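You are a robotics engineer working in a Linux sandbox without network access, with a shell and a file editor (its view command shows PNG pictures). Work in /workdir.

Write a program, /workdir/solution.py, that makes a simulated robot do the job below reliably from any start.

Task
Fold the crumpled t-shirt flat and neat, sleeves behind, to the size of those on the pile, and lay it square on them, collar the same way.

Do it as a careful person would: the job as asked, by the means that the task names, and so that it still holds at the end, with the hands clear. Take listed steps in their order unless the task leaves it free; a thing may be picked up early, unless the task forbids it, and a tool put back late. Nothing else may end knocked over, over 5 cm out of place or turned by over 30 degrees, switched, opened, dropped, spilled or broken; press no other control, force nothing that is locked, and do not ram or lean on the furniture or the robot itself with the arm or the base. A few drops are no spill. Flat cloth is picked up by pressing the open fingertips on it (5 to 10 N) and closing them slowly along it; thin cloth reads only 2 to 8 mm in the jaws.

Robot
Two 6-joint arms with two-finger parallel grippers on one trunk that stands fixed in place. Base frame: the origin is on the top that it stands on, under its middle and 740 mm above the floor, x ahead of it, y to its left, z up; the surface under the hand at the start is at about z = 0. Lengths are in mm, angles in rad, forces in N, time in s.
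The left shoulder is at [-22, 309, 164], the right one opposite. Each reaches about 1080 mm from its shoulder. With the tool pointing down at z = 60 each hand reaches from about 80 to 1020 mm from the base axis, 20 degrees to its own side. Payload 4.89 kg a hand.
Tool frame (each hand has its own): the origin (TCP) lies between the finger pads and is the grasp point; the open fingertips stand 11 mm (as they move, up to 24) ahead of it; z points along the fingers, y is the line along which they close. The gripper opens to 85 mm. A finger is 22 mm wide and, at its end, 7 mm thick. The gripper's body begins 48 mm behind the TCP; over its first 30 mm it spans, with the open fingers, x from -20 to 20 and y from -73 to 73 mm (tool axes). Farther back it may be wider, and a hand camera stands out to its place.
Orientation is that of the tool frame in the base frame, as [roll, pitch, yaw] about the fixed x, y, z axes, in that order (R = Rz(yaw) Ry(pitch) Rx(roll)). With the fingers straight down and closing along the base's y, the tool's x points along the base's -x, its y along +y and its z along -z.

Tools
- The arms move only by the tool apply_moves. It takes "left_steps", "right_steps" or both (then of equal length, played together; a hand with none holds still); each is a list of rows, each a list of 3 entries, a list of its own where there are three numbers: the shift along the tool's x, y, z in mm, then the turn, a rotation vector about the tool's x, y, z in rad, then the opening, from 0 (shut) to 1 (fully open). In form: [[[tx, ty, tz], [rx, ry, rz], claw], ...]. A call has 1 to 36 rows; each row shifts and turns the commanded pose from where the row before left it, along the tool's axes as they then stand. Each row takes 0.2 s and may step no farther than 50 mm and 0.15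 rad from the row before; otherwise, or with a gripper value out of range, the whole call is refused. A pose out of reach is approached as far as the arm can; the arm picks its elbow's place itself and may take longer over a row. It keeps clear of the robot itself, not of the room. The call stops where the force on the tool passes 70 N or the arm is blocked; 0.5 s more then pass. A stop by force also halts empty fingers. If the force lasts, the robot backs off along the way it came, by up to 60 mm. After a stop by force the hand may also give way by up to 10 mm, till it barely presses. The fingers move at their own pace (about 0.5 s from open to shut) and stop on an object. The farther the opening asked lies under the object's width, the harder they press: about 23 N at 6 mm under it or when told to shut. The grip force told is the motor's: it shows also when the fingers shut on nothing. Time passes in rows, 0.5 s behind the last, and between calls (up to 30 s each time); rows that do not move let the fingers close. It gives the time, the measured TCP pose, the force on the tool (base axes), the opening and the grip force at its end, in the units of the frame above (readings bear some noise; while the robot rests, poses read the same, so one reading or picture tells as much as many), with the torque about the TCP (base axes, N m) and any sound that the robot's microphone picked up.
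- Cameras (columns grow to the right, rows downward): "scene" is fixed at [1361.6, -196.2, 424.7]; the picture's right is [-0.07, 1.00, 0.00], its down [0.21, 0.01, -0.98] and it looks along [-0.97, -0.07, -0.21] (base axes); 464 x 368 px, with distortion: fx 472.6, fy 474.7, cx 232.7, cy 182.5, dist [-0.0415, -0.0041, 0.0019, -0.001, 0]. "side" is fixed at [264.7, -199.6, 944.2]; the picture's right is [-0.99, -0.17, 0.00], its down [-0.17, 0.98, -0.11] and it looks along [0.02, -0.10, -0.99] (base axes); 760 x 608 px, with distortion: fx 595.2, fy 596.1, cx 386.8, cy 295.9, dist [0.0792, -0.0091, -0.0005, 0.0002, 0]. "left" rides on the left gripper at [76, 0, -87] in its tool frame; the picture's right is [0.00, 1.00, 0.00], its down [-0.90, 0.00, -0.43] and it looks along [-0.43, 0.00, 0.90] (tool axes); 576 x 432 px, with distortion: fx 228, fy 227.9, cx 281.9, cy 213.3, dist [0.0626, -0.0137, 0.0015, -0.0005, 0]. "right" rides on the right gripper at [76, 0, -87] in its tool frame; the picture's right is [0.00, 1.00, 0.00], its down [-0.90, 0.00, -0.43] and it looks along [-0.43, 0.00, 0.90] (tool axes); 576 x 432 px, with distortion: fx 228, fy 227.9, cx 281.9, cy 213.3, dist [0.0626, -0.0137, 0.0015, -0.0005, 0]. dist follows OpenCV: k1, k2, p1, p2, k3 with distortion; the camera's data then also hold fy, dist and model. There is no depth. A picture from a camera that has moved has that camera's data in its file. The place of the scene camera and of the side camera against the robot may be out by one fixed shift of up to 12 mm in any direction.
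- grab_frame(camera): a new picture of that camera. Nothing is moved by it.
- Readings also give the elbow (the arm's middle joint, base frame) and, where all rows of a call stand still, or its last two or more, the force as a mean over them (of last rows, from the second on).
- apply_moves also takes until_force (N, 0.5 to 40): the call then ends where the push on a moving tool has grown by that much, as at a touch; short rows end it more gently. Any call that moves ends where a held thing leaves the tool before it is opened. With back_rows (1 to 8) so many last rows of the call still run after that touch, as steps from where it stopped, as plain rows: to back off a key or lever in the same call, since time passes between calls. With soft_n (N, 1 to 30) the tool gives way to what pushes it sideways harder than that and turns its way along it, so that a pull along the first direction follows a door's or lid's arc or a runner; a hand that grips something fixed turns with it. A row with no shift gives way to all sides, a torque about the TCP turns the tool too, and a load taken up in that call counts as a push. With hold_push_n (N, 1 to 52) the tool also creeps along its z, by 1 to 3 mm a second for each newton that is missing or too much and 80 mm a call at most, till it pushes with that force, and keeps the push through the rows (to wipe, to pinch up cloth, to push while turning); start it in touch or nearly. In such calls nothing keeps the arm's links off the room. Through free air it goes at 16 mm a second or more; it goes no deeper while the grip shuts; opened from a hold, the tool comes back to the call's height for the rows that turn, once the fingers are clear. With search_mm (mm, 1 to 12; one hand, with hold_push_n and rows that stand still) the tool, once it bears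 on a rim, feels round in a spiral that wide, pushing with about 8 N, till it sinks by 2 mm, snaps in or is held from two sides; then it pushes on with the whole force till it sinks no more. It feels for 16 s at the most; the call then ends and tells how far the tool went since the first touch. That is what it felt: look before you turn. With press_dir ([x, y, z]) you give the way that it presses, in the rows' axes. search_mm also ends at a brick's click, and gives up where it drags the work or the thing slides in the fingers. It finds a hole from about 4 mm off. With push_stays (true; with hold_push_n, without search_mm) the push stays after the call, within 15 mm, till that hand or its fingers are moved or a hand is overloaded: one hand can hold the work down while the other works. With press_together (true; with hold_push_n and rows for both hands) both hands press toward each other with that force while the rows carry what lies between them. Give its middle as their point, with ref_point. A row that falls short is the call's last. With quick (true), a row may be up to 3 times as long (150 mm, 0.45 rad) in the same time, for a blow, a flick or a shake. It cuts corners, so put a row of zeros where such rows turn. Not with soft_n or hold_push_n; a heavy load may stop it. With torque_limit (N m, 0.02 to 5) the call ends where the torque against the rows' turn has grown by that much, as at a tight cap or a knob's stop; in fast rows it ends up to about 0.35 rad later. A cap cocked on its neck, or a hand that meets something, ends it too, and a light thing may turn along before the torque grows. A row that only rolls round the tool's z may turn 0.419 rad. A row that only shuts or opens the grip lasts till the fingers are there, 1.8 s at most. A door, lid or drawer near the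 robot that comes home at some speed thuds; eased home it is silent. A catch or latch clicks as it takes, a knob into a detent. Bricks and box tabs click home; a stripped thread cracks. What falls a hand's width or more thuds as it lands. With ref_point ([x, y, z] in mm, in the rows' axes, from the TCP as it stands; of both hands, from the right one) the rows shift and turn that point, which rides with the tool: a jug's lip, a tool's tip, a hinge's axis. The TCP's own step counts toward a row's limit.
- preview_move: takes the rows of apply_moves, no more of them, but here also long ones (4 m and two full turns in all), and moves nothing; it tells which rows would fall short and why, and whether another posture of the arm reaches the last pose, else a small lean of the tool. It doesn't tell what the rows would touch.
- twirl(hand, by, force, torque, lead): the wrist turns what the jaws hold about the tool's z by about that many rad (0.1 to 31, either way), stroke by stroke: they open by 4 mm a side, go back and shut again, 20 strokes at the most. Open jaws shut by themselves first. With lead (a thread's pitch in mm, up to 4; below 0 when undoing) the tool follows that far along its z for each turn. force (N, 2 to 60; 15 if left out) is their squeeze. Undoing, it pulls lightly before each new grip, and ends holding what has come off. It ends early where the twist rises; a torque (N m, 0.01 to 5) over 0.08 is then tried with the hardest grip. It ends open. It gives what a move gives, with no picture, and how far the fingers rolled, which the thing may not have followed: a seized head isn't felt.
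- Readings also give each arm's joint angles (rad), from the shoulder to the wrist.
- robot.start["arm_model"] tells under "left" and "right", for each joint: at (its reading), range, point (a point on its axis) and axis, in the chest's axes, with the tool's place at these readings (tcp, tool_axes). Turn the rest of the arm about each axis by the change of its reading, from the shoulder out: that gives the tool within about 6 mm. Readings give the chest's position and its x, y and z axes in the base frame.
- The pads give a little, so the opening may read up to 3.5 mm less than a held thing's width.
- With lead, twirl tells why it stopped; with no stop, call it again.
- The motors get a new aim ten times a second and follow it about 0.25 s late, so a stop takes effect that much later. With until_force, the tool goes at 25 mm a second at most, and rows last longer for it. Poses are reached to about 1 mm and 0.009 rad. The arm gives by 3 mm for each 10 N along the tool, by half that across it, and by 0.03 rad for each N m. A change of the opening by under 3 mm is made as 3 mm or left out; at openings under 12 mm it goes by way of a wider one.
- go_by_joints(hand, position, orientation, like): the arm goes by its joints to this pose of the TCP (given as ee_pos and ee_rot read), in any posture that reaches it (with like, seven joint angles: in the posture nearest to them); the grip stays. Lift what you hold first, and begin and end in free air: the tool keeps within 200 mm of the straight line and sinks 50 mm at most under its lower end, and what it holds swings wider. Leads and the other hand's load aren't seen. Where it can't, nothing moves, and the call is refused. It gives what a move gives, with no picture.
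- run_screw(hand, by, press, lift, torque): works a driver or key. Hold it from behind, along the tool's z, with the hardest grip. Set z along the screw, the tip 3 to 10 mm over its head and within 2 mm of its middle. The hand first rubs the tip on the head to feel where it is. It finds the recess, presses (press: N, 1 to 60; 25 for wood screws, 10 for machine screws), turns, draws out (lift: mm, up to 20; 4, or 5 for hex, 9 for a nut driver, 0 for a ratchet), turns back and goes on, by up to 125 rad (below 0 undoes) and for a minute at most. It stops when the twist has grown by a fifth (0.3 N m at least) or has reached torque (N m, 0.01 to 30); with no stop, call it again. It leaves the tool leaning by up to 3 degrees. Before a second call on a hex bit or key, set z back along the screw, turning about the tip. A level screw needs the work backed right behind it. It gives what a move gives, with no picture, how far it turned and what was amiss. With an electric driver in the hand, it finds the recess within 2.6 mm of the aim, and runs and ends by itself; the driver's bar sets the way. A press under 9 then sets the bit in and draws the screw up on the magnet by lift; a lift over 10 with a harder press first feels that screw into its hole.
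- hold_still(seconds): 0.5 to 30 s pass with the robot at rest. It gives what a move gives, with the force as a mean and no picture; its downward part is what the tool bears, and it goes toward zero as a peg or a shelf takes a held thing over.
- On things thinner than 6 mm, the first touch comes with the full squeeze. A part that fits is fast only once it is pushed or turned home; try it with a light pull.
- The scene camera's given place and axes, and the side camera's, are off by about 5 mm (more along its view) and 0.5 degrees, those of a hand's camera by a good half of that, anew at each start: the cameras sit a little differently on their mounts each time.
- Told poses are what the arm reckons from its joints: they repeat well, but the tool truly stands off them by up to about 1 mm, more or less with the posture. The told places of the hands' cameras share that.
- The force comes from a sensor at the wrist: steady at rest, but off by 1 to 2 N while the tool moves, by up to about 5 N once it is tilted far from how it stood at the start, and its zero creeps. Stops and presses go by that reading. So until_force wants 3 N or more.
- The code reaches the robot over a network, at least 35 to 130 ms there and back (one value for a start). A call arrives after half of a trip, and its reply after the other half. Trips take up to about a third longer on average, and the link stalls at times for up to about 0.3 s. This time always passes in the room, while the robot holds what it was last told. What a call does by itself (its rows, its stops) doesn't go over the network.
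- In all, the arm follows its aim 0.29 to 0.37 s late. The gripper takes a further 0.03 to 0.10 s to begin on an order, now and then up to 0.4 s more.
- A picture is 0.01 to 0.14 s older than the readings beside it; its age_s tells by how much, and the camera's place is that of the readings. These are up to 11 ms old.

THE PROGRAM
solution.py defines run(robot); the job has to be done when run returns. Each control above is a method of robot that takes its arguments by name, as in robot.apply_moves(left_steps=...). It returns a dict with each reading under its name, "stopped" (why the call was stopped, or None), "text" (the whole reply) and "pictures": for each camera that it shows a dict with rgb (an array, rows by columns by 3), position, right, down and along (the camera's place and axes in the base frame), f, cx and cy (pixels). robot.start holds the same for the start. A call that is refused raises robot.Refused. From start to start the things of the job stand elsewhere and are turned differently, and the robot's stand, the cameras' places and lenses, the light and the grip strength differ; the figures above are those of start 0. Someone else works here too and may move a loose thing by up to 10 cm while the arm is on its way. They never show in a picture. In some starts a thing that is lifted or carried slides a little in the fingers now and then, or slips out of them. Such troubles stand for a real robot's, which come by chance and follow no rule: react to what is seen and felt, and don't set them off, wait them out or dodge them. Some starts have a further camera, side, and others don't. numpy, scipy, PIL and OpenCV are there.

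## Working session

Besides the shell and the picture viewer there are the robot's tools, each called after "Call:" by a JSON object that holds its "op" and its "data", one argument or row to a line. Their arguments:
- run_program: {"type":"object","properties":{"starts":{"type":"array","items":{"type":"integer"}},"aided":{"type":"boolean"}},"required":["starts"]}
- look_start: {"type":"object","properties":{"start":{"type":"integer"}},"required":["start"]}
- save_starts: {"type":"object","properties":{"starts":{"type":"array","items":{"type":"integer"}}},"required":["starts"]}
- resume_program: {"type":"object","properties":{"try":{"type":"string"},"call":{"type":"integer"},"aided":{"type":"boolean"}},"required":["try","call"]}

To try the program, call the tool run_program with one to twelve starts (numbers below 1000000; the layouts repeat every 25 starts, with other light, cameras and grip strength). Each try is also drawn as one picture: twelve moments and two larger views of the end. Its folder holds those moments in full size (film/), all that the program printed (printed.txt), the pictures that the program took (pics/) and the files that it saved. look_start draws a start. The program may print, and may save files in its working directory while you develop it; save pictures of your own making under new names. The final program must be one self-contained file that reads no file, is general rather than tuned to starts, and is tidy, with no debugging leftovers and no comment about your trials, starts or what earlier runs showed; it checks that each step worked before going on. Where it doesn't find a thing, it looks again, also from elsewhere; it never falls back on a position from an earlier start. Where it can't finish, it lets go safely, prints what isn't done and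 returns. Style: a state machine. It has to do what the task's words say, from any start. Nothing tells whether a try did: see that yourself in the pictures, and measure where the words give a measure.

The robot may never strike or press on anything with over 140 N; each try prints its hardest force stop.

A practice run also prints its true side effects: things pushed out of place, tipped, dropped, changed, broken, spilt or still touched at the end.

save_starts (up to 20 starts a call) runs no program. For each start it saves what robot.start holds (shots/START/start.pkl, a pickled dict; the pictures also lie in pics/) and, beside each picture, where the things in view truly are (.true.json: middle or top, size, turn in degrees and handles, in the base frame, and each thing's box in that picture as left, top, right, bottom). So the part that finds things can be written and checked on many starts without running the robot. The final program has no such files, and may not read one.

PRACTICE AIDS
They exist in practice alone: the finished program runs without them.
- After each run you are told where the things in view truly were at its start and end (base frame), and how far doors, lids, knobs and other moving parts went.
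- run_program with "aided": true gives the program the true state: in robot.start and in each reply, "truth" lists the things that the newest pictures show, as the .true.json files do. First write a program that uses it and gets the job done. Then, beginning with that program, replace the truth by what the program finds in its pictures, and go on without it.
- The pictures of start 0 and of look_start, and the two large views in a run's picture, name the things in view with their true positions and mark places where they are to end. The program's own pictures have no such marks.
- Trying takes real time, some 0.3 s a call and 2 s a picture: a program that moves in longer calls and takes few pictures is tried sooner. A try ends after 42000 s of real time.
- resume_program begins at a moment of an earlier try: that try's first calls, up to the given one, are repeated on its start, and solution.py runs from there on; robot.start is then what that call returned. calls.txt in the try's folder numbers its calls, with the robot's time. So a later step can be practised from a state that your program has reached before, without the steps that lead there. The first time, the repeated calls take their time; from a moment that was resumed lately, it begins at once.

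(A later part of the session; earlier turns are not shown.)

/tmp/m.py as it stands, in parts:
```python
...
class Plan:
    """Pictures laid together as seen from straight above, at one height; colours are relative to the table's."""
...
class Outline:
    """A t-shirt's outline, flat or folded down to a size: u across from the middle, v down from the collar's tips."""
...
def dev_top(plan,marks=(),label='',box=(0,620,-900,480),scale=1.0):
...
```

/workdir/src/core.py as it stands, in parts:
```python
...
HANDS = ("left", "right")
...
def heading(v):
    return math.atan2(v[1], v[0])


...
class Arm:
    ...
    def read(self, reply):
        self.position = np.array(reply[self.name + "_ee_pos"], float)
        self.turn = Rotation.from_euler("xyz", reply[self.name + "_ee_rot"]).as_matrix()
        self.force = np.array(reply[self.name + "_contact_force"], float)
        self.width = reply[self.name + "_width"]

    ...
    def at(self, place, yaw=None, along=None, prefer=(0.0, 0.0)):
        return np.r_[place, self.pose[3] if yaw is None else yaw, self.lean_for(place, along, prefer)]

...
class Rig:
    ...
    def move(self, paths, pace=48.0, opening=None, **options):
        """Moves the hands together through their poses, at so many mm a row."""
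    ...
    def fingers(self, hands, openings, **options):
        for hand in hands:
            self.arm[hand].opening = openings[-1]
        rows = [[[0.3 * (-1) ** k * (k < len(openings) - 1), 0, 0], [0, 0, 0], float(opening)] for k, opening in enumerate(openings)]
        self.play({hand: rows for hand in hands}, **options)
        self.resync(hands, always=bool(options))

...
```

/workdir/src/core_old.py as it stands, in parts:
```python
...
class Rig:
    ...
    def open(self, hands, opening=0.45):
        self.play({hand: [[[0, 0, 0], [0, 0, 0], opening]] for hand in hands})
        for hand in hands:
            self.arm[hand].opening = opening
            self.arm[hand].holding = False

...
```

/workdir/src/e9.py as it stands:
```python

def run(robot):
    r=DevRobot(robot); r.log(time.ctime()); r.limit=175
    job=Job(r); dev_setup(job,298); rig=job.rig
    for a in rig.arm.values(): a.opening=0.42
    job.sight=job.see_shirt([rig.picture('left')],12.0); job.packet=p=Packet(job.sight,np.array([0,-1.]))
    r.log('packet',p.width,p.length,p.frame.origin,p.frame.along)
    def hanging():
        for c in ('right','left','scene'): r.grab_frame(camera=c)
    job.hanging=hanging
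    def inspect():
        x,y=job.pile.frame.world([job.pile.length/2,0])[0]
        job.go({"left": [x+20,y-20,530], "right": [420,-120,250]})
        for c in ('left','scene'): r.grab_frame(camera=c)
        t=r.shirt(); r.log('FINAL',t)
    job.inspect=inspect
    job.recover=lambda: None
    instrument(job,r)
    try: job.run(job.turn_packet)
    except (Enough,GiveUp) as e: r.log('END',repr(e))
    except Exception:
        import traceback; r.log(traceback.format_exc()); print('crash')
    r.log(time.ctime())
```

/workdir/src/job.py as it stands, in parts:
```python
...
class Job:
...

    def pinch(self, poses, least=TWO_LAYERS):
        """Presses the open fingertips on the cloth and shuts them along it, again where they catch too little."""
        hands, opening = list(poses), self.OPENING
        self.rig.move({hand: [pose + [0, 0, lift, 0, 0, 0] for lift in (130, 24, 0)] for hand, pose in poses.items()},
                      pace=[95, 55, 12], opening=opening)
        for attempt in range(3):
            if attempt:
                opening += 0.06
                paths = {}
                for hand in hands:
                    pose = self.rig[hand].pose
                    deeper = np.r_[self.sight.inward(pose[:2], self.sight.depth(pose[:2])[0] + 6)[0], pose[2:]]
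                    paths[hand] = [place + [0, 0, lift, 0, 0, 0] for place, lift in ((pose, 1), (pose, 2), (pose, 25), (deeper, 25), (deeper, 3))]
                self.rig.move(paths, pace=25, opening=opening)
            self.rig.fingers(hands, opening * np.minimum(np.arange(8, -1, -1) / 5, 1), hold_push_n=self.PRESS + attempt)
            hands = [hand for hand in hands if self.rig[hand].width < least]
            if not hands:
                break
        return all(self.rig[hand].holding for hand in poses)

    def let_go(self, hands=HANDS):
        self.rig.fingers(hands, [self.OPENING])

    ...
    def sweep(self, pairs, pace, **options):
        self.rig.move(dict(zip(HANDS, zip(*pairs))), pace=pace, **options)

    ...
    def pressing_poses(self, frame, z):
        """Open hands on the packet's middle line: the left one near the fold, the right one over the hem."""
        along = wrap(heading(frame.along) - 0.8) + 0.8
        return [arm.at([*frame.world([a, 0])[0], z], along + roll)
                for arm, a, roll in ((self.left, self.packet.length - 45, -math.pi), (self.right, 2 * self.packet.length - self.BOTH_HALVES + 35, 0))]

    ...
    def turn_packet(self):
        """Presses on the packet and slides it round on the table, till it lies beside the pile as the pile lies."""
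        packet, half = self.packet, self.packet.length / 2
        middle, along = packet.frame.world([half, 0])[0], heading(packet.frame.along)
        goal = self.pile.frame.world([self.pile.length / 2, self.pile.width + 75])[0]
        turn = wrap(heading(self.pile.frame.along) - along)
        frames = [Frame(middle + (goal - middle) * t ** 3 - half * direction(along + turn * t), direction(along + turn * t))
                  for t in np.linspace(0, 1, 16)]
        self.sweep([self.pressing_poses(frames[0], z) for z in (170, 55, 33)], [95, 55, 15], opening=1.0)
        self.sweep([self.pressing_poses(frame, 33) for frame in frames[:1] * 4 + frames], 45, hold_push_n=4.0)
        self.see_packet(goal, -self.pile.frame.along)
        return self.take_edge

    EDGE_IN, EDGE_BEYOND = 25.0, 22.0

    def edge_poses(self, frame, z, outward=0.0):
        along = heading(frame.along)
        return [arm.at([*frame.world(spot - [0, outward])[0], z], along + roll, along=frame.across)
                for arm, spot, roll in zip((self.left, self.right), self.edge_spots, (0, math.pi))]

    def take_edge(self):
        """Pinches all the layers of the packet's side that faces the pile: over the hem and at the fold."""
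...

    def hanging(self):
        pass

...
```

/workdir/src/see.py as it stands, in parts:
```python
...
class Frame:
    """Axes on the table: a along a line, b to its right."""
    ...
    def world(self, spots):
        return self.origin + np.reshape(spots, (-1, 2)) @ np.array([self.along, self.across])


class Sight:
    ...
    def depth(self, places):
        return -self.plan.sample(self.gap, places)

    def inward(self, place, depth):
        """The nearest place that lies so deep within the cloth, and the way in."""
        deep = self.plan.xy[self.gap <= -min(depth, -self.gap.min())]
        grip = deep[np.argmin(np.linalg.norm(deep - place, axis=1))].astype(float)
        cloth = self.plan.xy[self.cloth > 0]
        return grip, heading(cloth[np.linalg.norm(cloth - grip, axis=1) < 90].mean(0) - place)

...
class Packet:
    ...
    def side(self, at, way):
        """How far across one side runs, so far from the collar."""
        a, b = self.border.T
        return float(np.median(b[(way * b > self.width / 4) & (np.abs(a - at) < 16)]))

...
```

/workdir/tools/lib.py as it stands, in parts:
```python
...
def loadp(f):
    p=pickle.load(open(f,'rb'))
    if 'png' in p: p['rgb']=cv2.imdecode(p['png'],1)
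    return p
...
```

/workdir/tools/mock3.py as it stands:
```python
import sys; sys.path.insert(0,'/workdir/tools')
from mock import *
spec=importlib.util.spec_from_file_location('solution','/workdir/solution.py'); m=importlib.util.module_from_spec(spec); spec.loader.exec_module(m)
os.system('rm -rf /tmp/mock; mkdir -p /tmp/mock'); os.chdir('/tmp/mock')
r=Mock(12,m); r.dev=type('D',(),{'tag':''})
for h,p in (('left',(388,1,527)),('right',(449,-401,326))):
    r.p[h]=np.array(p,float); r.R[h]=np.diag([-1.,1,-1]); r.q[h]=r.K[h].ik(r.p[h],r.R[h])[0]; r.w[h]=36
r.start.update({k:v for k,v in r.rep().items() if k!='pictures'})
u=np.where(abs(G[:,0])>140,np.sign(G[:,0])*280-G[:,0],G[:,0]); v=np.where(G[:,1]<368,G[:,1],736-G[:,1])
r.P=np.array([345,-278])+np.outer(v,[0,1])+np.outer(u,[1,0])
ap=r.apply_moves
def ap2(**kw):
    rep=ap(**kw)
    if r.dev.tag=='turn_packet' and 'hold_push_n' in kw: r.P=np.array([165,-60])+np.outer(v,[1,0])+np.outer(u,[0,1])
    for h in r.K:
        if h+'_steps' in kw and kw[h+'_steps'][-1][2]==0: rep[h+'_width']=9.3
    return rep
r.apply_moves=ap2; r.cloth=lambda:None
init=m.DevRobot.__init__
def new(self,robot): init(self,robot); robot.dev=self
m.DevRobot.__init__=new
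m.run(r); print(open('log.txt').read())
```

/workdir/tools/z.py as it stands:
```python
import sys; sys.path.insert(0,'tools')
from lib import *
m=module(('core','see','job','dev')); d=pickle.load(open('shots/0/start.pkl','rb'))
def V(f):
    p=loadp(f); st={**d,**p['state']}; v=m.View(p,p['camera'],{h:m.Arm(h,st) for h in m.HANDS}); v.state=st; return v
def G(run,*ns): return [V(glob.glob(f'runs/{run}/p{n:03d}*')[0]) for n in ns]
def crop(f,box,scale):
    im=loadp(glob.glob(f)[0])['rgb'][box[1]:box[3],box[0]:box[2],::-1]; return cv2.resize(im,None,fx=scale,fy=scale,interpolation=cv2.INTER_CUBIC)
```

View /workdir/view/a.png

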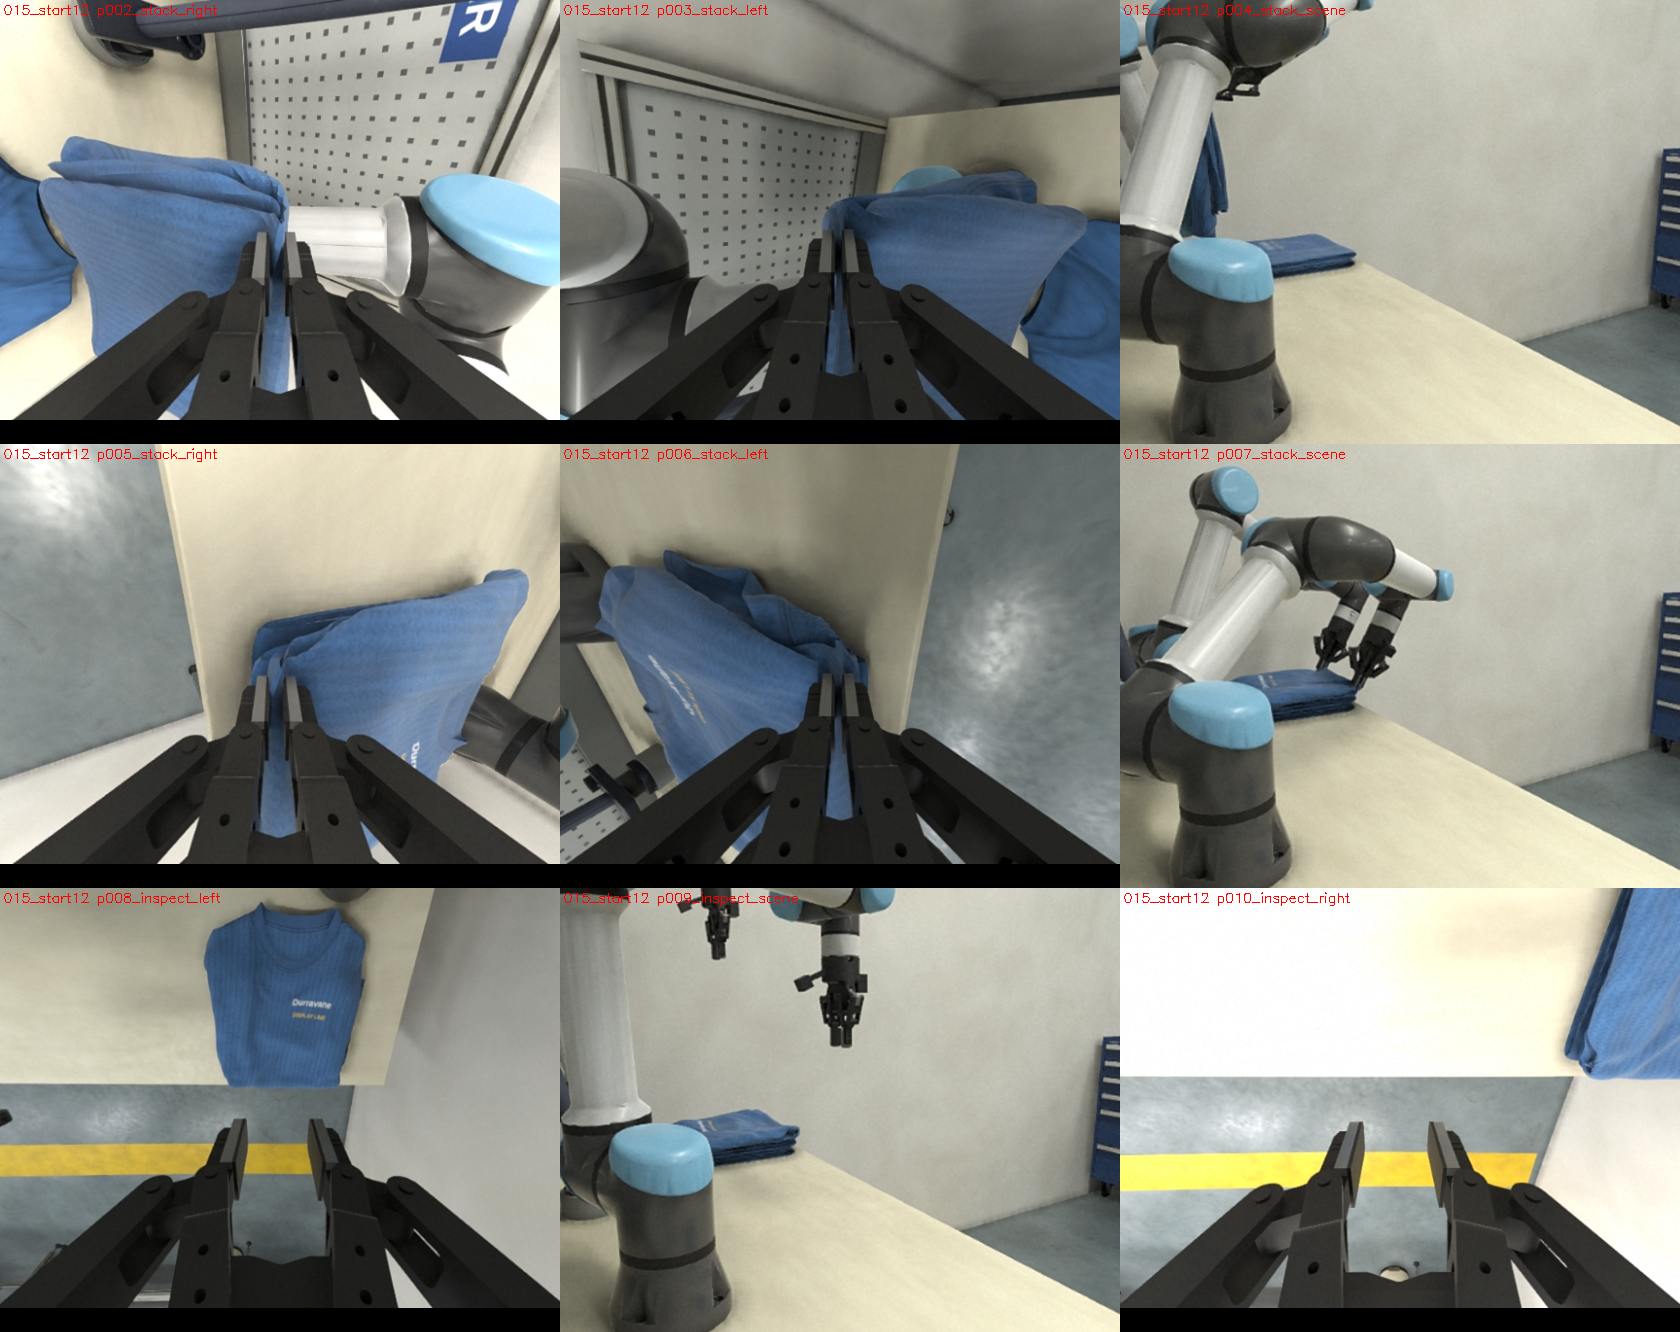

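```bash
cd /workdir; python3 - <<'E'
s=open('src/job.py').read()
a=s.index("    def pinch(self"); b=s.index("    def let_go")
s=s[:a]+'''    def pinch(self, poses, least=TWO_LAYERS, opening=OPENING):
        """Presses the open fingertips on the cloth and shuts them along it, again where they catch too little."""
        hands = list(poses)
        self.rig.move({hand: [pose + [0, 0, lift, 0, 0, 0] for lift in (130, 24, 0)] for hand, pose in poses.items()},
                      pace=[95, 55, 12], opening=opening)
        for attempt in range(3):
            if attempt:
                opening += 0.06
                paths = {}
                for hand in hands:
                    pose = self.rig[hand].pose
                    deeper = np.r_[self.sight.inward(pose[:2], self.sight.depth(pose[:2])[0] + 6)[0], pose[2:]]
                    paths[hand] = [place + [0, 0, lift, 0, 0, 0] for place, lift in ((pose, 1), (pose, 2), (pose, 25), (deeper, 25), (deeper, 3))]
                self.rig.move(paths, pace=25, opening=opening)
            self.rig.fingers(hands, [opening] * 3 + [*np.linspace(opening, 0.2, round(opening / 0.1) - 1), 0.0], hold_push_n=self.PRESS + attempt)
            hands = [hand for hand in hands if self.rig[hand].width < least]
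            if not hands:
                break
        return all(self.rig[hand].holding for hand in poses)

'''+s[b:]
s=s.replace("for z in (170, 55, 33)], [95, 55, 15], opening=1.0)","for z in (170, 50, 21)], [95, 60, 15], opening=1.0)")
s=s.replace("self.pressing_poses(frame, 33) for frame in frames[:1] * 4 + frames]","self.pressing_poses(frame, 21) for frame in frames[:1] * 3 + frames]")
a=s.index("    EDGE_IN, EDGE_BEYOND"); b=s.index("    def hanging(")
s=s[:a]+'''    WIDE, EDGE_IN = 0.68, 42.0

    def edge_poses(self, frame, z, outward=0.0):
        along = heading(frame.along)
        return [arm.at([*frame.world(spot - [0, outward])[0], z], along + roll, along=frame.across)
                for arm, spot, roll in zip((self.left, self.right), self.edge_spots, (0, math.pi))]

    def take_edge(self):
        """Pinches all the layers of the packet's side that faces the pile: over the hem and at the fold."""
        packet = self.packet
        self.edge_spots = np.array([(a, packet.side(a, -1) + self.EDGE_IN) for a in (2 * packet.length - self.BOTH_HALVES + 32, packet.length - 35)])
        if not self.pinch(dict(zip(HANDS, self.edge_poses(packet.frame, 29))), 6.5, self.WIDE):
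            self.let_go()
            return self.take_edge
        return self.stack

    def stack(self):
        """Lifts that side over the pile's edge, drags the packet on, and spreads the pinched cloth out again."""
        packet, pile, top = self.packet, self.pile, self.pile_top
        end = Frame(pile.frame.world([(pile.length - packet.length) / 2, 0])[0], pile.frame.along)
        drawn = 85 * self.WIDE / 2 - 5
        self.sweep([self.edge_poses(packet.frame, top + 85, 5)], 20)
        self.hanging()
        self.sweep([self.edge_poses(end, top + 125, -230), self.edge_poses(end, top + 110, -drawn - 75),
                    self.edge_poses(end, top + 62, -drawn - 4), self.edge_poses(end, top + 40, -drawn)], [30, 30, 22, 11])
        self.hanging()
        for opening in np.linspace(0.25, self.WIDE, 3):
            self.sweep([self.edge_poses(end, top + 40 - 9 * opening, 85 * (opening - self.WIDE) / 2)] * 2, 30, opening=opening)
        self.hanging()
        return self.inspect

'''+s[b:]
open('src/job.py','w').write(s)
c=open('src/core.py').read()
c=c.replace("[[[0.3 * (-1) ** k * (k < len(openings) - 1), 0, 0], [0, 0, 0], float(opening)] for k, opening in enumerate(openings)]","[[[0, 0, 0], [0, 0, 0], float(opening)] for opening in openings]")
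open('src/core.py','w').write(c)
E
cat src/core.py src/see.py src/job.py src/dev.py src/e9.py > solution.py; python3 tools/mock3.py | grep -v pic; python3 -c "
import numpy as np
for o in (.42,.48,.68): print([o]*3+[*np.linspace(o,0.2,round(o/0.1)-1).round(2),0])"; grep -h push runs/016_start1[3-5]/log.txt | head -5;  grep -h -B1 push runs/016_start24/log.txt | cut -c1-150
```

```text
  ARMS 8 turn_packet (26, 18, [479.0, -56.0, 21.0], [274.0, -56.0, 21.0])
  ARMS 12 turn_packet (26, 0, [479.0, -56.0, 85.0], [274.0, -56.0, 85.0])
  ARMS 16 take_edge (32, 11, [278.0, 38.0, 159.0], [495.0, 38.0, 159.0])
  ARMS 20 take_edge (32, 0, [278.0, 38.0, 29.0], [495.0, 38.0, 29.0])
  ARMS 22 stack (32, 0, [278.0, 39.0, 48.0], [495.0, 39.0, 48.0])
  ARMS 26 stack (34, 7, [272.0, 242.0, 154.0], [489.0, 242.0, 154.0])
Tue Dec 29 10:49:13 2026
packet 274.0000000000001 358.09090909090907 [ 347.         -270.09090909] [1.78828409e-16 1.00000000e+00]
-- turn_packet at call 1
#2 [    0] t=2.8 turn_packet n=10  L[347 43 21] w85.0 F[0.0 0.0 0.0] R[347 -162 21] w85.0 F[0.0 0.0 0.0] 
#3 [    0] t=8.4 turn_packet n=19 push L[478 -56 21] w85.0 F[0.0 0.0 0.0] R[274 -56 21] w85.0 F[0.0 0.0 0.0] 
#4 [    1] t=12.2 turn_packet n=15  L[364 -26 530] w85.0 F[0.0 0.0 0.0] R[450 -416 330] w85.0 F[0.0 0.0 0.0] 
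   1 t=12.2 turn_packet>take_edge w 275 l 359 bulge 1 mis 0.6 at [[351. -57.]] 0.0
-- take_edge at call 6
#7 [    1] t=16.2 take_edge n=16  L[278 38 29] w57.8 F[0.0 0.0 0.0] R[495 38 29] w57.8 F[0.0 0.0 0.0] 
#8 [    1] t=20.0 take_edge n=10 push L[278 38 29] w9.3 F[0.0 0.0 0.0] R[495 38 29] w9.3 F[0.0 0.0 0.0] 
-- stack at call 8
#9 [    1] t=21.8 stack n=5  L[278 43 123] w9.3 F[0.0 0.0 0.0] R[495 43 123] w9.3 F[0.0 0.0 0.0] 
#13 [    1] t=26.0 stack n=17  L[272 370 78] w9.3 F[0.0 0.0 0.0] R[489 370 78] w9.3 F[0.0 0.0 0.0] 
#17 [    2] t=27.2 stack n=2  L[272 375 76] w21.2 F[0.0 0.0 0.0] R[489 375 76] w21.2 F[0.0 0.0 0.0] 
#18 [    2] t=28.4 stack n=2  L[272 384 74] w39.5 F[0.0 0.0 0.0] R[489 384 74] w39.5 F[0.0 0.0 0.0] 
#19 [    2] t=29.6 stack n=2  L[272 394 72] w57.8 F[0.0 0.0 0.0] R[489 393 72] w57.8 F[0.0 0.0 0.0] 
-- inspect at call 22
#23 [    2] t=35.2 inspect n=24  L[364 278 530] w57.8 F[0.0 0.0 0.0] R[420 -120 250] w57.8 F[0.0 0.0 0.0] 
FINAL {'name': 'blue work t-shirt', 'centre': [338.0, -174.0, 16.0], 'corners': [[531.0, -150.0, 24.0], [332.0, 65.0, 23.0], [201.0, -320.0, 41.0], [443.0, -368.0, 30.0]], 'top_z': 62.0, 'own_corners': [[np.float64(247.0), np.float64(-109.0), 5], [np.float64(247.0), np.float64(-11.0), 5], [np.float64(351.0), np.float64(-140.0), 5], [np.float64(351.0), np.float64(20.0), 5]], 'lies_open': 0.3, 'neck': [np.float64(183.0), np.float64(-60.0), 5], 'box': [334, 189, 636, 539]}
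Tue Dec 29 10:49:15 2026

[0.42, 0.42, 0.42, np.float64(0.42), np.float64(0.31), np.float64(0.2), 0]
[0.48, 0.48, 0.48, np.float64(0.48), np.float64(0.39), np.float64(0.29), np.float64(0.2), 0]
[0.68, 0.68, 0.68, np.float64(0.68), np.float64(0.58), np.float64(0.49), np.float64(0.39), np.float64(0.3), np.float64(0.2), 0]
#13 [  887] t=26.0 draw_out n=9 push L[420 230 421] w85.1 F[0.0 -0.3 -0.2] R[234 6 29] w6.4 F[1.5 -1.1 7.2] 
#19 [ 2682] t=46.1 take_tail n=9 push L[316 -259 28] w7.3 F[0.6 0.8 7.8] R[397 -761 129] w3.1 F[0.0 0.5 -0.2] 
#28 [ 4403] t=70.4 take_side n=9 push L[446 -334 27] w5.3 F[1.8 -0.4 7.5] R[272 -753 28] w4.8 F[-0.9 1.2 6.5] 
#38 [ 5354] t=91.8 take_side n=9 push L[211 -48 246] w0.0 F[0.5 0.7 -0.1] R[253 -627 250] w0.0 F[-0.2 0.0 0.2] 
#40 [ 5367] t=96.0 take_side n=9 push L[218 -52 254] w0.0 F[0.7 0.1 -0.4] R[253 -625 260] w0.0 F[-0.2 -0.1 0.8] 
#12 [   65] t=16.5 draw_out n=7  L[420 230 420] w85.2 F[-0.3 -0.1 -0.1] R[208 0 31] w36.4 F[-0.4 -0.4 1.6] 
#13 [  985] t=24.6 draw_out n=9 push L[420 230 420] w85.2 F[-0.4 0.1 0.1] R[208 1 30] w6.5 F[-0.9 -1.4 6.2] 
--
#18 [ 2071] t=36.1 take_tail n=9  L[346 -248 31] w36.4 F[0.1 -0.5 0.6] R[400 -760 127] w3.6 F[-0.1 0.1 -0.3] 
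#19 [ 2726] t=44.0 take_tail n=9 push L[346 -249 28] w7.7 F[-0.6 0.7 6.6] R[400 -760 127] w3.6 F[-0.4 0.2 -0.1] 
--
#28 [ 3710] t=61.5 take_side n=13  L[439 -330 27] w36.0 F[-0.3 0.4 1.7] R[283 -737 28] w35.5 F[-0.2 -0.7 1.4] 
#29 [ 4652] t=69.8 take_side n=9 push L[439 -330 28] w7.7 F[-0.8 -0.3 7.2] R[284 -737 28] w7.1 F[-0.2 1.1 6.2] 
--
#38 [ 5501] t=86.1 take_side n=10  L[455 -42 26] w35.5 F[-0.1 0.3 -0.9] R[516 -618 28] w35.2 F[0.1 -0.2 0.1] 
#39 [ 5763] t=90.2 take_side n=9 push L[455 -42 26] w3.6 F[0.0 -0.4 6.0] R[516 -618 26] w2.4 F[0.9 0.8 7.2] 
#40 [ 5911] t=91.9 take_side n=5  L[455 -42 26] w3.6 F[0.2 -0.6 6.3] R[513 -611 27] w41.1 F[0.4 -0.2 0.1] 
#41 [ 6210] t=95.5 take_side n=9 push L[455 -42 26] w3.6 F[-0.2 -0.3 6.3] R[514 -612 26] w4.1 F[0.5 -0.1 7.2] 
--
#49 [ 6876] t=111.0 take_side n=10  L[407 -34 27] w35.2 F[0.2 0.1 0.1] R[496 -618 27] w36.0 F[-0.6 -0.3 0.5] 
#50 [ 7414] t=119.3 take_side n=9 push L[407 -34 26] w5.6 F[0.5 -0.2 6.5] R[496 -619 26] w3.6 F[0.0 0.7 7.2] 
--
#58 [ 8101] t=135.1 fold_far_side n=10  L[534 -92 27] w35.2 F[-0.1 0.1 -0.2] R[534 -612 28] w35.5 F[-0.6 -0.3 0.5] 
#59 [ 8223] t=137.8 fold_far_side n=9 push L[535 -92 26] w2.4 F[-0.2 -1.4 7.2] R[534 -612 26] w3.6 F[0.5 0.3 7.2] 
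#60 [ 8291] t=139.5 fold_far_side n=5  L[527 -91 26] w40.5 F[0.0 -0.3 0.3] R[534 -612 26] w3.6 F[0.1 0.1 7.3] 
#61 [ 8421] t=142.7 fold_far_side n=9 push L[528 -92 26] w3.2 F[-1.5 1.3 8.3] R[534 -612 26] w3.6 F[0.6 0.3 7.1] 
--
#70 [ 8708] t=157.4 take_shoulders n=17  L[147 -59 27] w36.4 F[-0.8 0.5 4.2] R[374 -22 28] w35.2 F[0.1 -0.4 2.1] 
#71 [ 8950] t=165.1 take_shoulders n=9 push L[147 -59 28] w7.1 F[0.7 -1.3 7.5] R[374 -22 28] w7.7 F[-1.0 -1.9 8.0] 
```

```bash
cd /workdir; python3 - <<'E'
s=open('src/job.py').read()
s=s.replace("[opening] * 3 + [*np.linspace(opening, 0.2, round(opening / 0.1) - 1), 0.0]","[opening] * 3 + [*np.linspace(opening, 0, round(opening / 0.09) + 1)]")
open('src/job.py','w').write(s)
E
cat src/core.py src/see.py src/job.py src/dev.py src/e9.py > solution.py; python3 tools/mock3.py | grep push
```

```text
#3 [    0] t=8.4 turn_packet n=19 push L[478 -56 21] w85.0 F[0.0 0.0 0.0] R[274 -56 21] w85.0 F[0.0 0.0 0.0] 
#8 [    1] t=20.4 take_edge n=12 push L[278 38 29] w9.3 F[0.0 0.0 0.0] R[495 38 29] w9.3 F[0.0 0.0 0.0] 
```

Call:
{"op": "resume_program", "data": {
  "try": "014_start12",
  "call": 59,
  "aided": true
}}

```text
start 12: the program ran to its end; ended at 164 s after 25 calls; force stops 0; side effects: none; picture: runs/018_start12/film.png
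truly, at the start (base frame, mm): blue work t-shirt middle [338.0, -174.0, 16.0], its own corners (two of the hem, then the upper outer ends) [[384.0, -154.0, 36.0], [284.0, -84.0, 38.0], [278.0, -179.0, 35.0], [417.0, -192.0, 43.0]], the middle of its top edge [256.0, -280.0, 35.0], 30% lying open
truly, at the end (base frame, mm): blue work t-shirt middle [365.0, 296.0, 55.0], its own corners (two of the hem, then the upper outer ends) [[284.0, 174.0, 53.0], [249.0, 423.0, 57.0], [289.0, 441.0, 52.0], [277.0, 148.0, 46.0]], the middle of its top edge [185.0, 332.0, 41.0], 30% lying open
```

```bash
cd /workdir; cat runs/018_start12/log.txt | cut -c1-330; cat > tools/fin.py <<'E'
exec(open('tools/z.py').read())
def topview(run,n,z,py=298,box=(100,620,-320,480),s=2):
    v=G(run,n)[0]; p=m.Plan([v],z)
    t=[t for t in v.state.get('truth') or [] if 'neck' in t]; mk=[]
    if t:
        t=t[0]; mk=[(k,c,(0,255,255)) for k,c in zip(['HR','HL','SL','SR','N'],t['own_corners']+[t['neck']])]
        mk.append(([c[:2] for c in t['corners']],(0,255,0)))
    mk.append((m.Frame((163,py),(1,0)).world(m.Outline(279,363).corners[:,::-1]),(0,128,255)))
    return cv2.resize(m.dev_top(p,mk,'',box=box),None,fx=s,fy=s,interpolation=cv2.INTER_CUBIC)
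E
cat > /tmp/a.py <<'E'
exec(open('tools/fin.py').read())
R='018_start12'
def raw(n): return cv2.resize(loadp(glob.glob(f'runs/{R}/p{n:03d}*')[0])['rgb'][:,:,::-1],(533,400))
top=np.hstack([topview(R,2,12),topview(R,13,45)])[:,:1599]
rows=[np.hstack([raw(n) for n in ns]) for ns in ((4,5,6),(7,8,9),(13,11,14))]
cv2.imwrite('view/a.png',np.vstack([top]+rows))
E
python3 /tmp/a.py
```

```text
Tue Dec 29 10:50:11 2026
#1 pic 1 left  ([[442, -172, 12], [253, -196, 10], [224, -167, 18], [462, -188, 3], [330, -278, 2]], 0.3)
packet 287.08391023690655 368.5926470448268 [ 341.6678538  -284.64902545] [0.06101054 0.99813712]
-- turn_packet at call 1
#2 [   24] t=130.4 turn_packet n=11  L[362 37 22] w85.1 F[-0.1 0.0 0.3] R[348 -156 21] w85.1 F[0.0 0.7 1.0] 
#3 [  157] t=135.0 turn_packet n=19 push L[485 -58 15] w85.6 F[0.1 1.3 4.2] R[288 -56 17] w86.0 F[-0.2 -0.5 2.5] 
#4 [  198] t=138.8 turn_packet n=15  L[364 -26 523] w85.1 F[0.0 -0.2 -0.4] R[450 -416 324] w84.7 F[0.5 -0.1 0.3] 
#5 pic 2 left turn_packet ([[287, -163, 12], [238, 28, 10], [266, 61, 20], [274, -185, 3], [168, -61, 2]], 0.3)
#6 pic 3 right turn_packet ([[287, -163, 12], [238, 28, 10], [266, 61, 20], [274, -185, 3], [168, -61, 2]], 0.3)
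   1 t=138.8 turn_packet>take_edge w 286 l 373 bulge 10 mis 5.0 at [[339. -63.]] 2.5
-- take_edge at call 6
#7 [  263] t=144.0 take_edge n=16  L[284 31 25] w59.6 F[1.1 -2.2 10.0] R[486 51 27] w58.7 F[-1.4 1.2 8.5] 
#8 [  456] t=148.4 take_edge n=12 push L[285 31 34] w14.1 F[2.0 -1.2 8.2] R[486 51 33] w10.3 F[-1.3 0.1 8.4] 
-- stack at call 8
#9 [  582] t=150.1 stack n=5  L[282 40 120] w13.6 F[1.6 0.1 -1.2] R[485 54 119] w9.2 F[-1.4 -0.7 -1.1] 
#10 pic 4 right stack ([[284, -117, 12], [236, 41, 102], [267, 43, 95], [271, -139, 3], [178, -12, 21]], 0.24)
#11 pic 5 left stack ([[284, -117, 12], [236, 40, 102], [267, 43, 95], [271, -139, 3], [177, -12, 21]], 0.24)
#12 pic 6 scene stack ([[284, -117, 12], [236, 40, 102], [267, 43, 95], [271, -139, 3], [178, -12, 21]], 0.24)
#13 [  823] t=154.5 stack n=17  L[293 374 76] w13.2 F[0.5 -0.6 5.8] R[496 378 77] w9.2 F[-1.6 -1.5 6.9] 
#14 pic 7 right stack ([[286, 163, 53], [248, 386, 63], [278, 389, 56], [280, 137, 45], [176, 305, 41]], 0.28)
#15 pic 8 left stack ([[286, 163, 53], [248, 386, 63], [278, 389, 56], [280, 137, 45], [176, 305, 41]], 0.28)
#16 pic 9 scene stack ([[286, 163, 53], [248, 386, 63], [278, 389, 56], [280, 137, 45], [176, 305, 41]], 0.28)
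#17 [  910] t=155.9 stack n=2  L[292 378 76] w21.6 F[0.7 -6.1 10.6] R[496 384 72] w21.6 F[-1.1 -1.0 1.5] 
#18 [  961] t=157.2 stack n=2  L[293 388 72] w41.1 F[0.0 -4.1 5.0] R[496 393 71] w39.6 F[-1.0 -1.0 3.0] 
#19 [ 1037] t=158.9 stack n=2  L[292 398 69] w58.7 F[0.2 -4.6 4.1] R[496 402 70] w58.3 F[-0.8 -2.8 6.0] 
#20 pic 10 right stack ([[284, 174, 53], [248, 413, 66], [282, 426, 65], [277, 148, 46], [175, 322, 41]], 0.3)
#21 pic 11 left stack ([[284, 174, 53], [248, 413, 66], [282, 426, 65], [277, 148, 46], [175, 322, 41]], 0.3)
#22 pic 12 scene stack ([[284, 174, 53], [248, 413, 66], [282, 426, 65], [277, 148, 46], [175, 322, 41]], 0.3)
-- inspect at call 22
#23 [ 1113] t=164.2 inspect n=16  L[363 281 527] w56.8 F[-0.1 0.3 -0.7] R[421 -121 247] w57.6 F[0.1 0.4 -0.2] 
#24 pic 13 left inspect ([[284, 174, 53], [249, 423, 57], [289, 441, 52], [277, 148, 46], [185, 332, 41]], 0.3)
#25 pic 14 scene inspect ([[284, 174, 53], [249, 423, 57], [289, 441, 52], [277, 148, 46], [185, 332, 41]], 0.3)
FINAL {'name': 'blue work t-shirt', 'centre': [365.0, 296.0, 55.0], 'corners': [[520.0, 412.0, 45.0], [213.0, 469.0, 52.0], [205.0, 150.0, 39.0], [508.0, 153.0, 60.0]], 'top_z': 102.0, 'own_corners': [[284.0, 174.0, 53.0], [249.0, 423.0, 57.0], [289.0, 441.0, 52.0], [277.0, 148.0, 46.0]], 'lies_open': 0.3, 'neck': [185.0, 332.0,
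Tue Dec 29 11:08:46 2026
```

View /workdir/view/a.png

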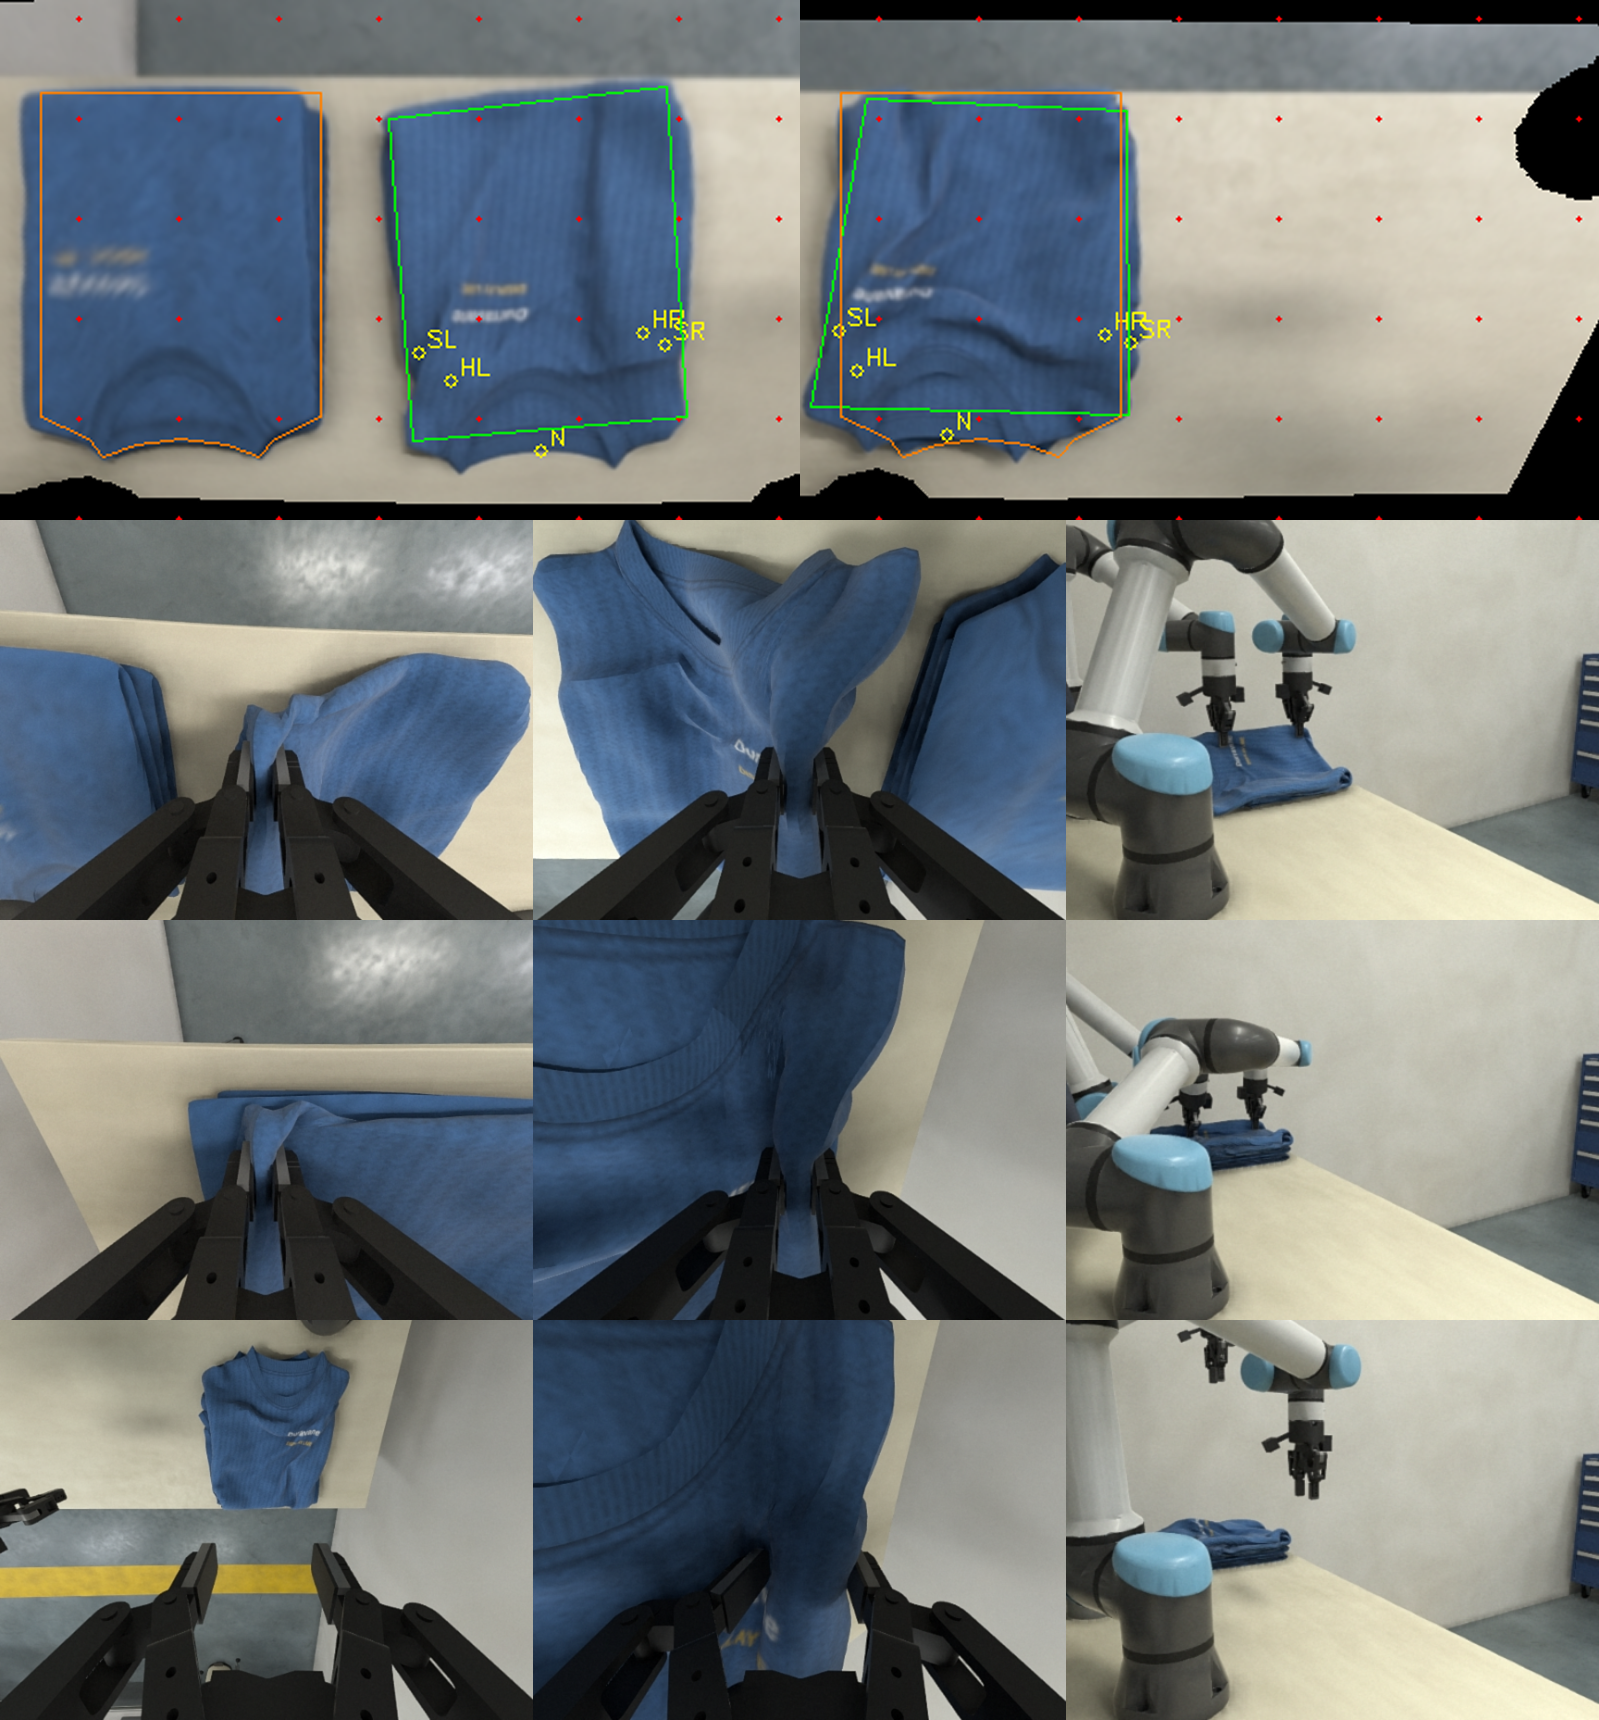

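```bash
cd /workdir; ls runs/016_start24 runs/014_start12 runs/012_start12 | tr '\n' ' '; cat > /tmp/a.py <<'E'
exec(open('tools/fin.py').read())
def two(run,tag,z,k=0):
    fs=sorted(glob.glob(f'runs/{run}/p*{tag}*'))
    vs=[V(f) for f in fs[k:k+2]] if k>=0 else [V(f) for f in fs[-2:]]
    p=m.Plan(vs,z); t=[t for t in vs[0].state.get('truth') or [] if 'neck' in t][0]
    mk=[(k,c,(0,255,255)) for k,c in zip(['HR','HL','SL','SR','N'],t['own_corners']+[t['neck']])]
    im=m.dev_top(p,mk,run+' top %.0f'%t['top_z'],box=(60,600,-760,80)); return cv2.resize(im,None,fx=1.9,fy=1.9,interpolation=cv2.INTER_CUBIC)
ims=[two('016_start24','survey',4,-1),two('016_start24','take_shoulders',8),two('016_start17','take_shoulders',8),two('016_start23','take_shoulders',8),two('016_start20','take_shoulders',8),two('014_start12','take_shoulders',8)]
cv2.imwrite('view/a.png',np.vstack([np.hstack(ims[k:k+2]) for k in (0,2,4)]))
E
python3 /tmp/a.py
```

```text
runs/012_start12: calls.txt film film.png log.txt p001_survey_left.pkl p002_survey_right.pkl p003_survey_left.pkl p004_survey_right.pkl p005_fold_far_side_right.pkl p006_fold_far_side_left.pkl p007_fold_far_side_scene.pkl p008_take_shoulders_left.pkl p009_take_shoulders_right.pkl p010_stack_right.pkl p011_stack_left.pkl p012_stack_scene.pkl p013_stack_right.pkl p014_stack_left.pkl p015_stack_scene.pkl p016_stack_right.pkl p017_stack_left.pkl p018_stack_scene.pkl p019_inspect_left.pkl p020_inspect_scene.pkl pics printed.txt solution.py v01.jpg v02.jpg v03.jpg  runs/014_start12: calls.txt film film.png log.txt p001_survey_left.pkl p002_survey_right.pkl p003_survey_left.pkl p004_survey_right.pkl p005_take_shoulders_left.pkl p006_take_shoulders_right.pkl p007_fold_across_left.pkl p008_fold_across_right.pkl p009_fold_across_right.pkl p010_fold_across_left.pkl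 p011_fold_across_scene.pkl p012_take_fold_left.pkl p013_take_fold_left.pkl pics printed.txt solution.py v01.jpg v02.jpg v03.jpg v04.jpg v05.jpg  runs/016_start24: calls.txt film film.png log.txt p001_find_pile_left.pkl p002_find_pile_right.pkl p003_find_pile_left.pkl p004_survey_left.pkl p005_survey_right.pkl p006_take_tail_left.pkl p007_survey_left.pkl p008_survey_right.pkl p009_survey_left.pkl p010_survey_right.pkl p011_survey_left.pkl p012_survey_right.pkl p013_survey_left.pkl p014_survey_right.pkl p015_take_shoulders_left.pkl p016_take_shoulders_right.pkl p017_take_shoulders_left.pkl p018_stack_right.pkl p019_stack_scene.pkl p020_inspect_left.pkl p021_inspect_right.pkl p022_inspect_scene.pkl pics printed.txt solution.py v01.jpg v02.jpg v03.jpg v04.jpg v05.jpg v06.jpg v07.jpg 
```

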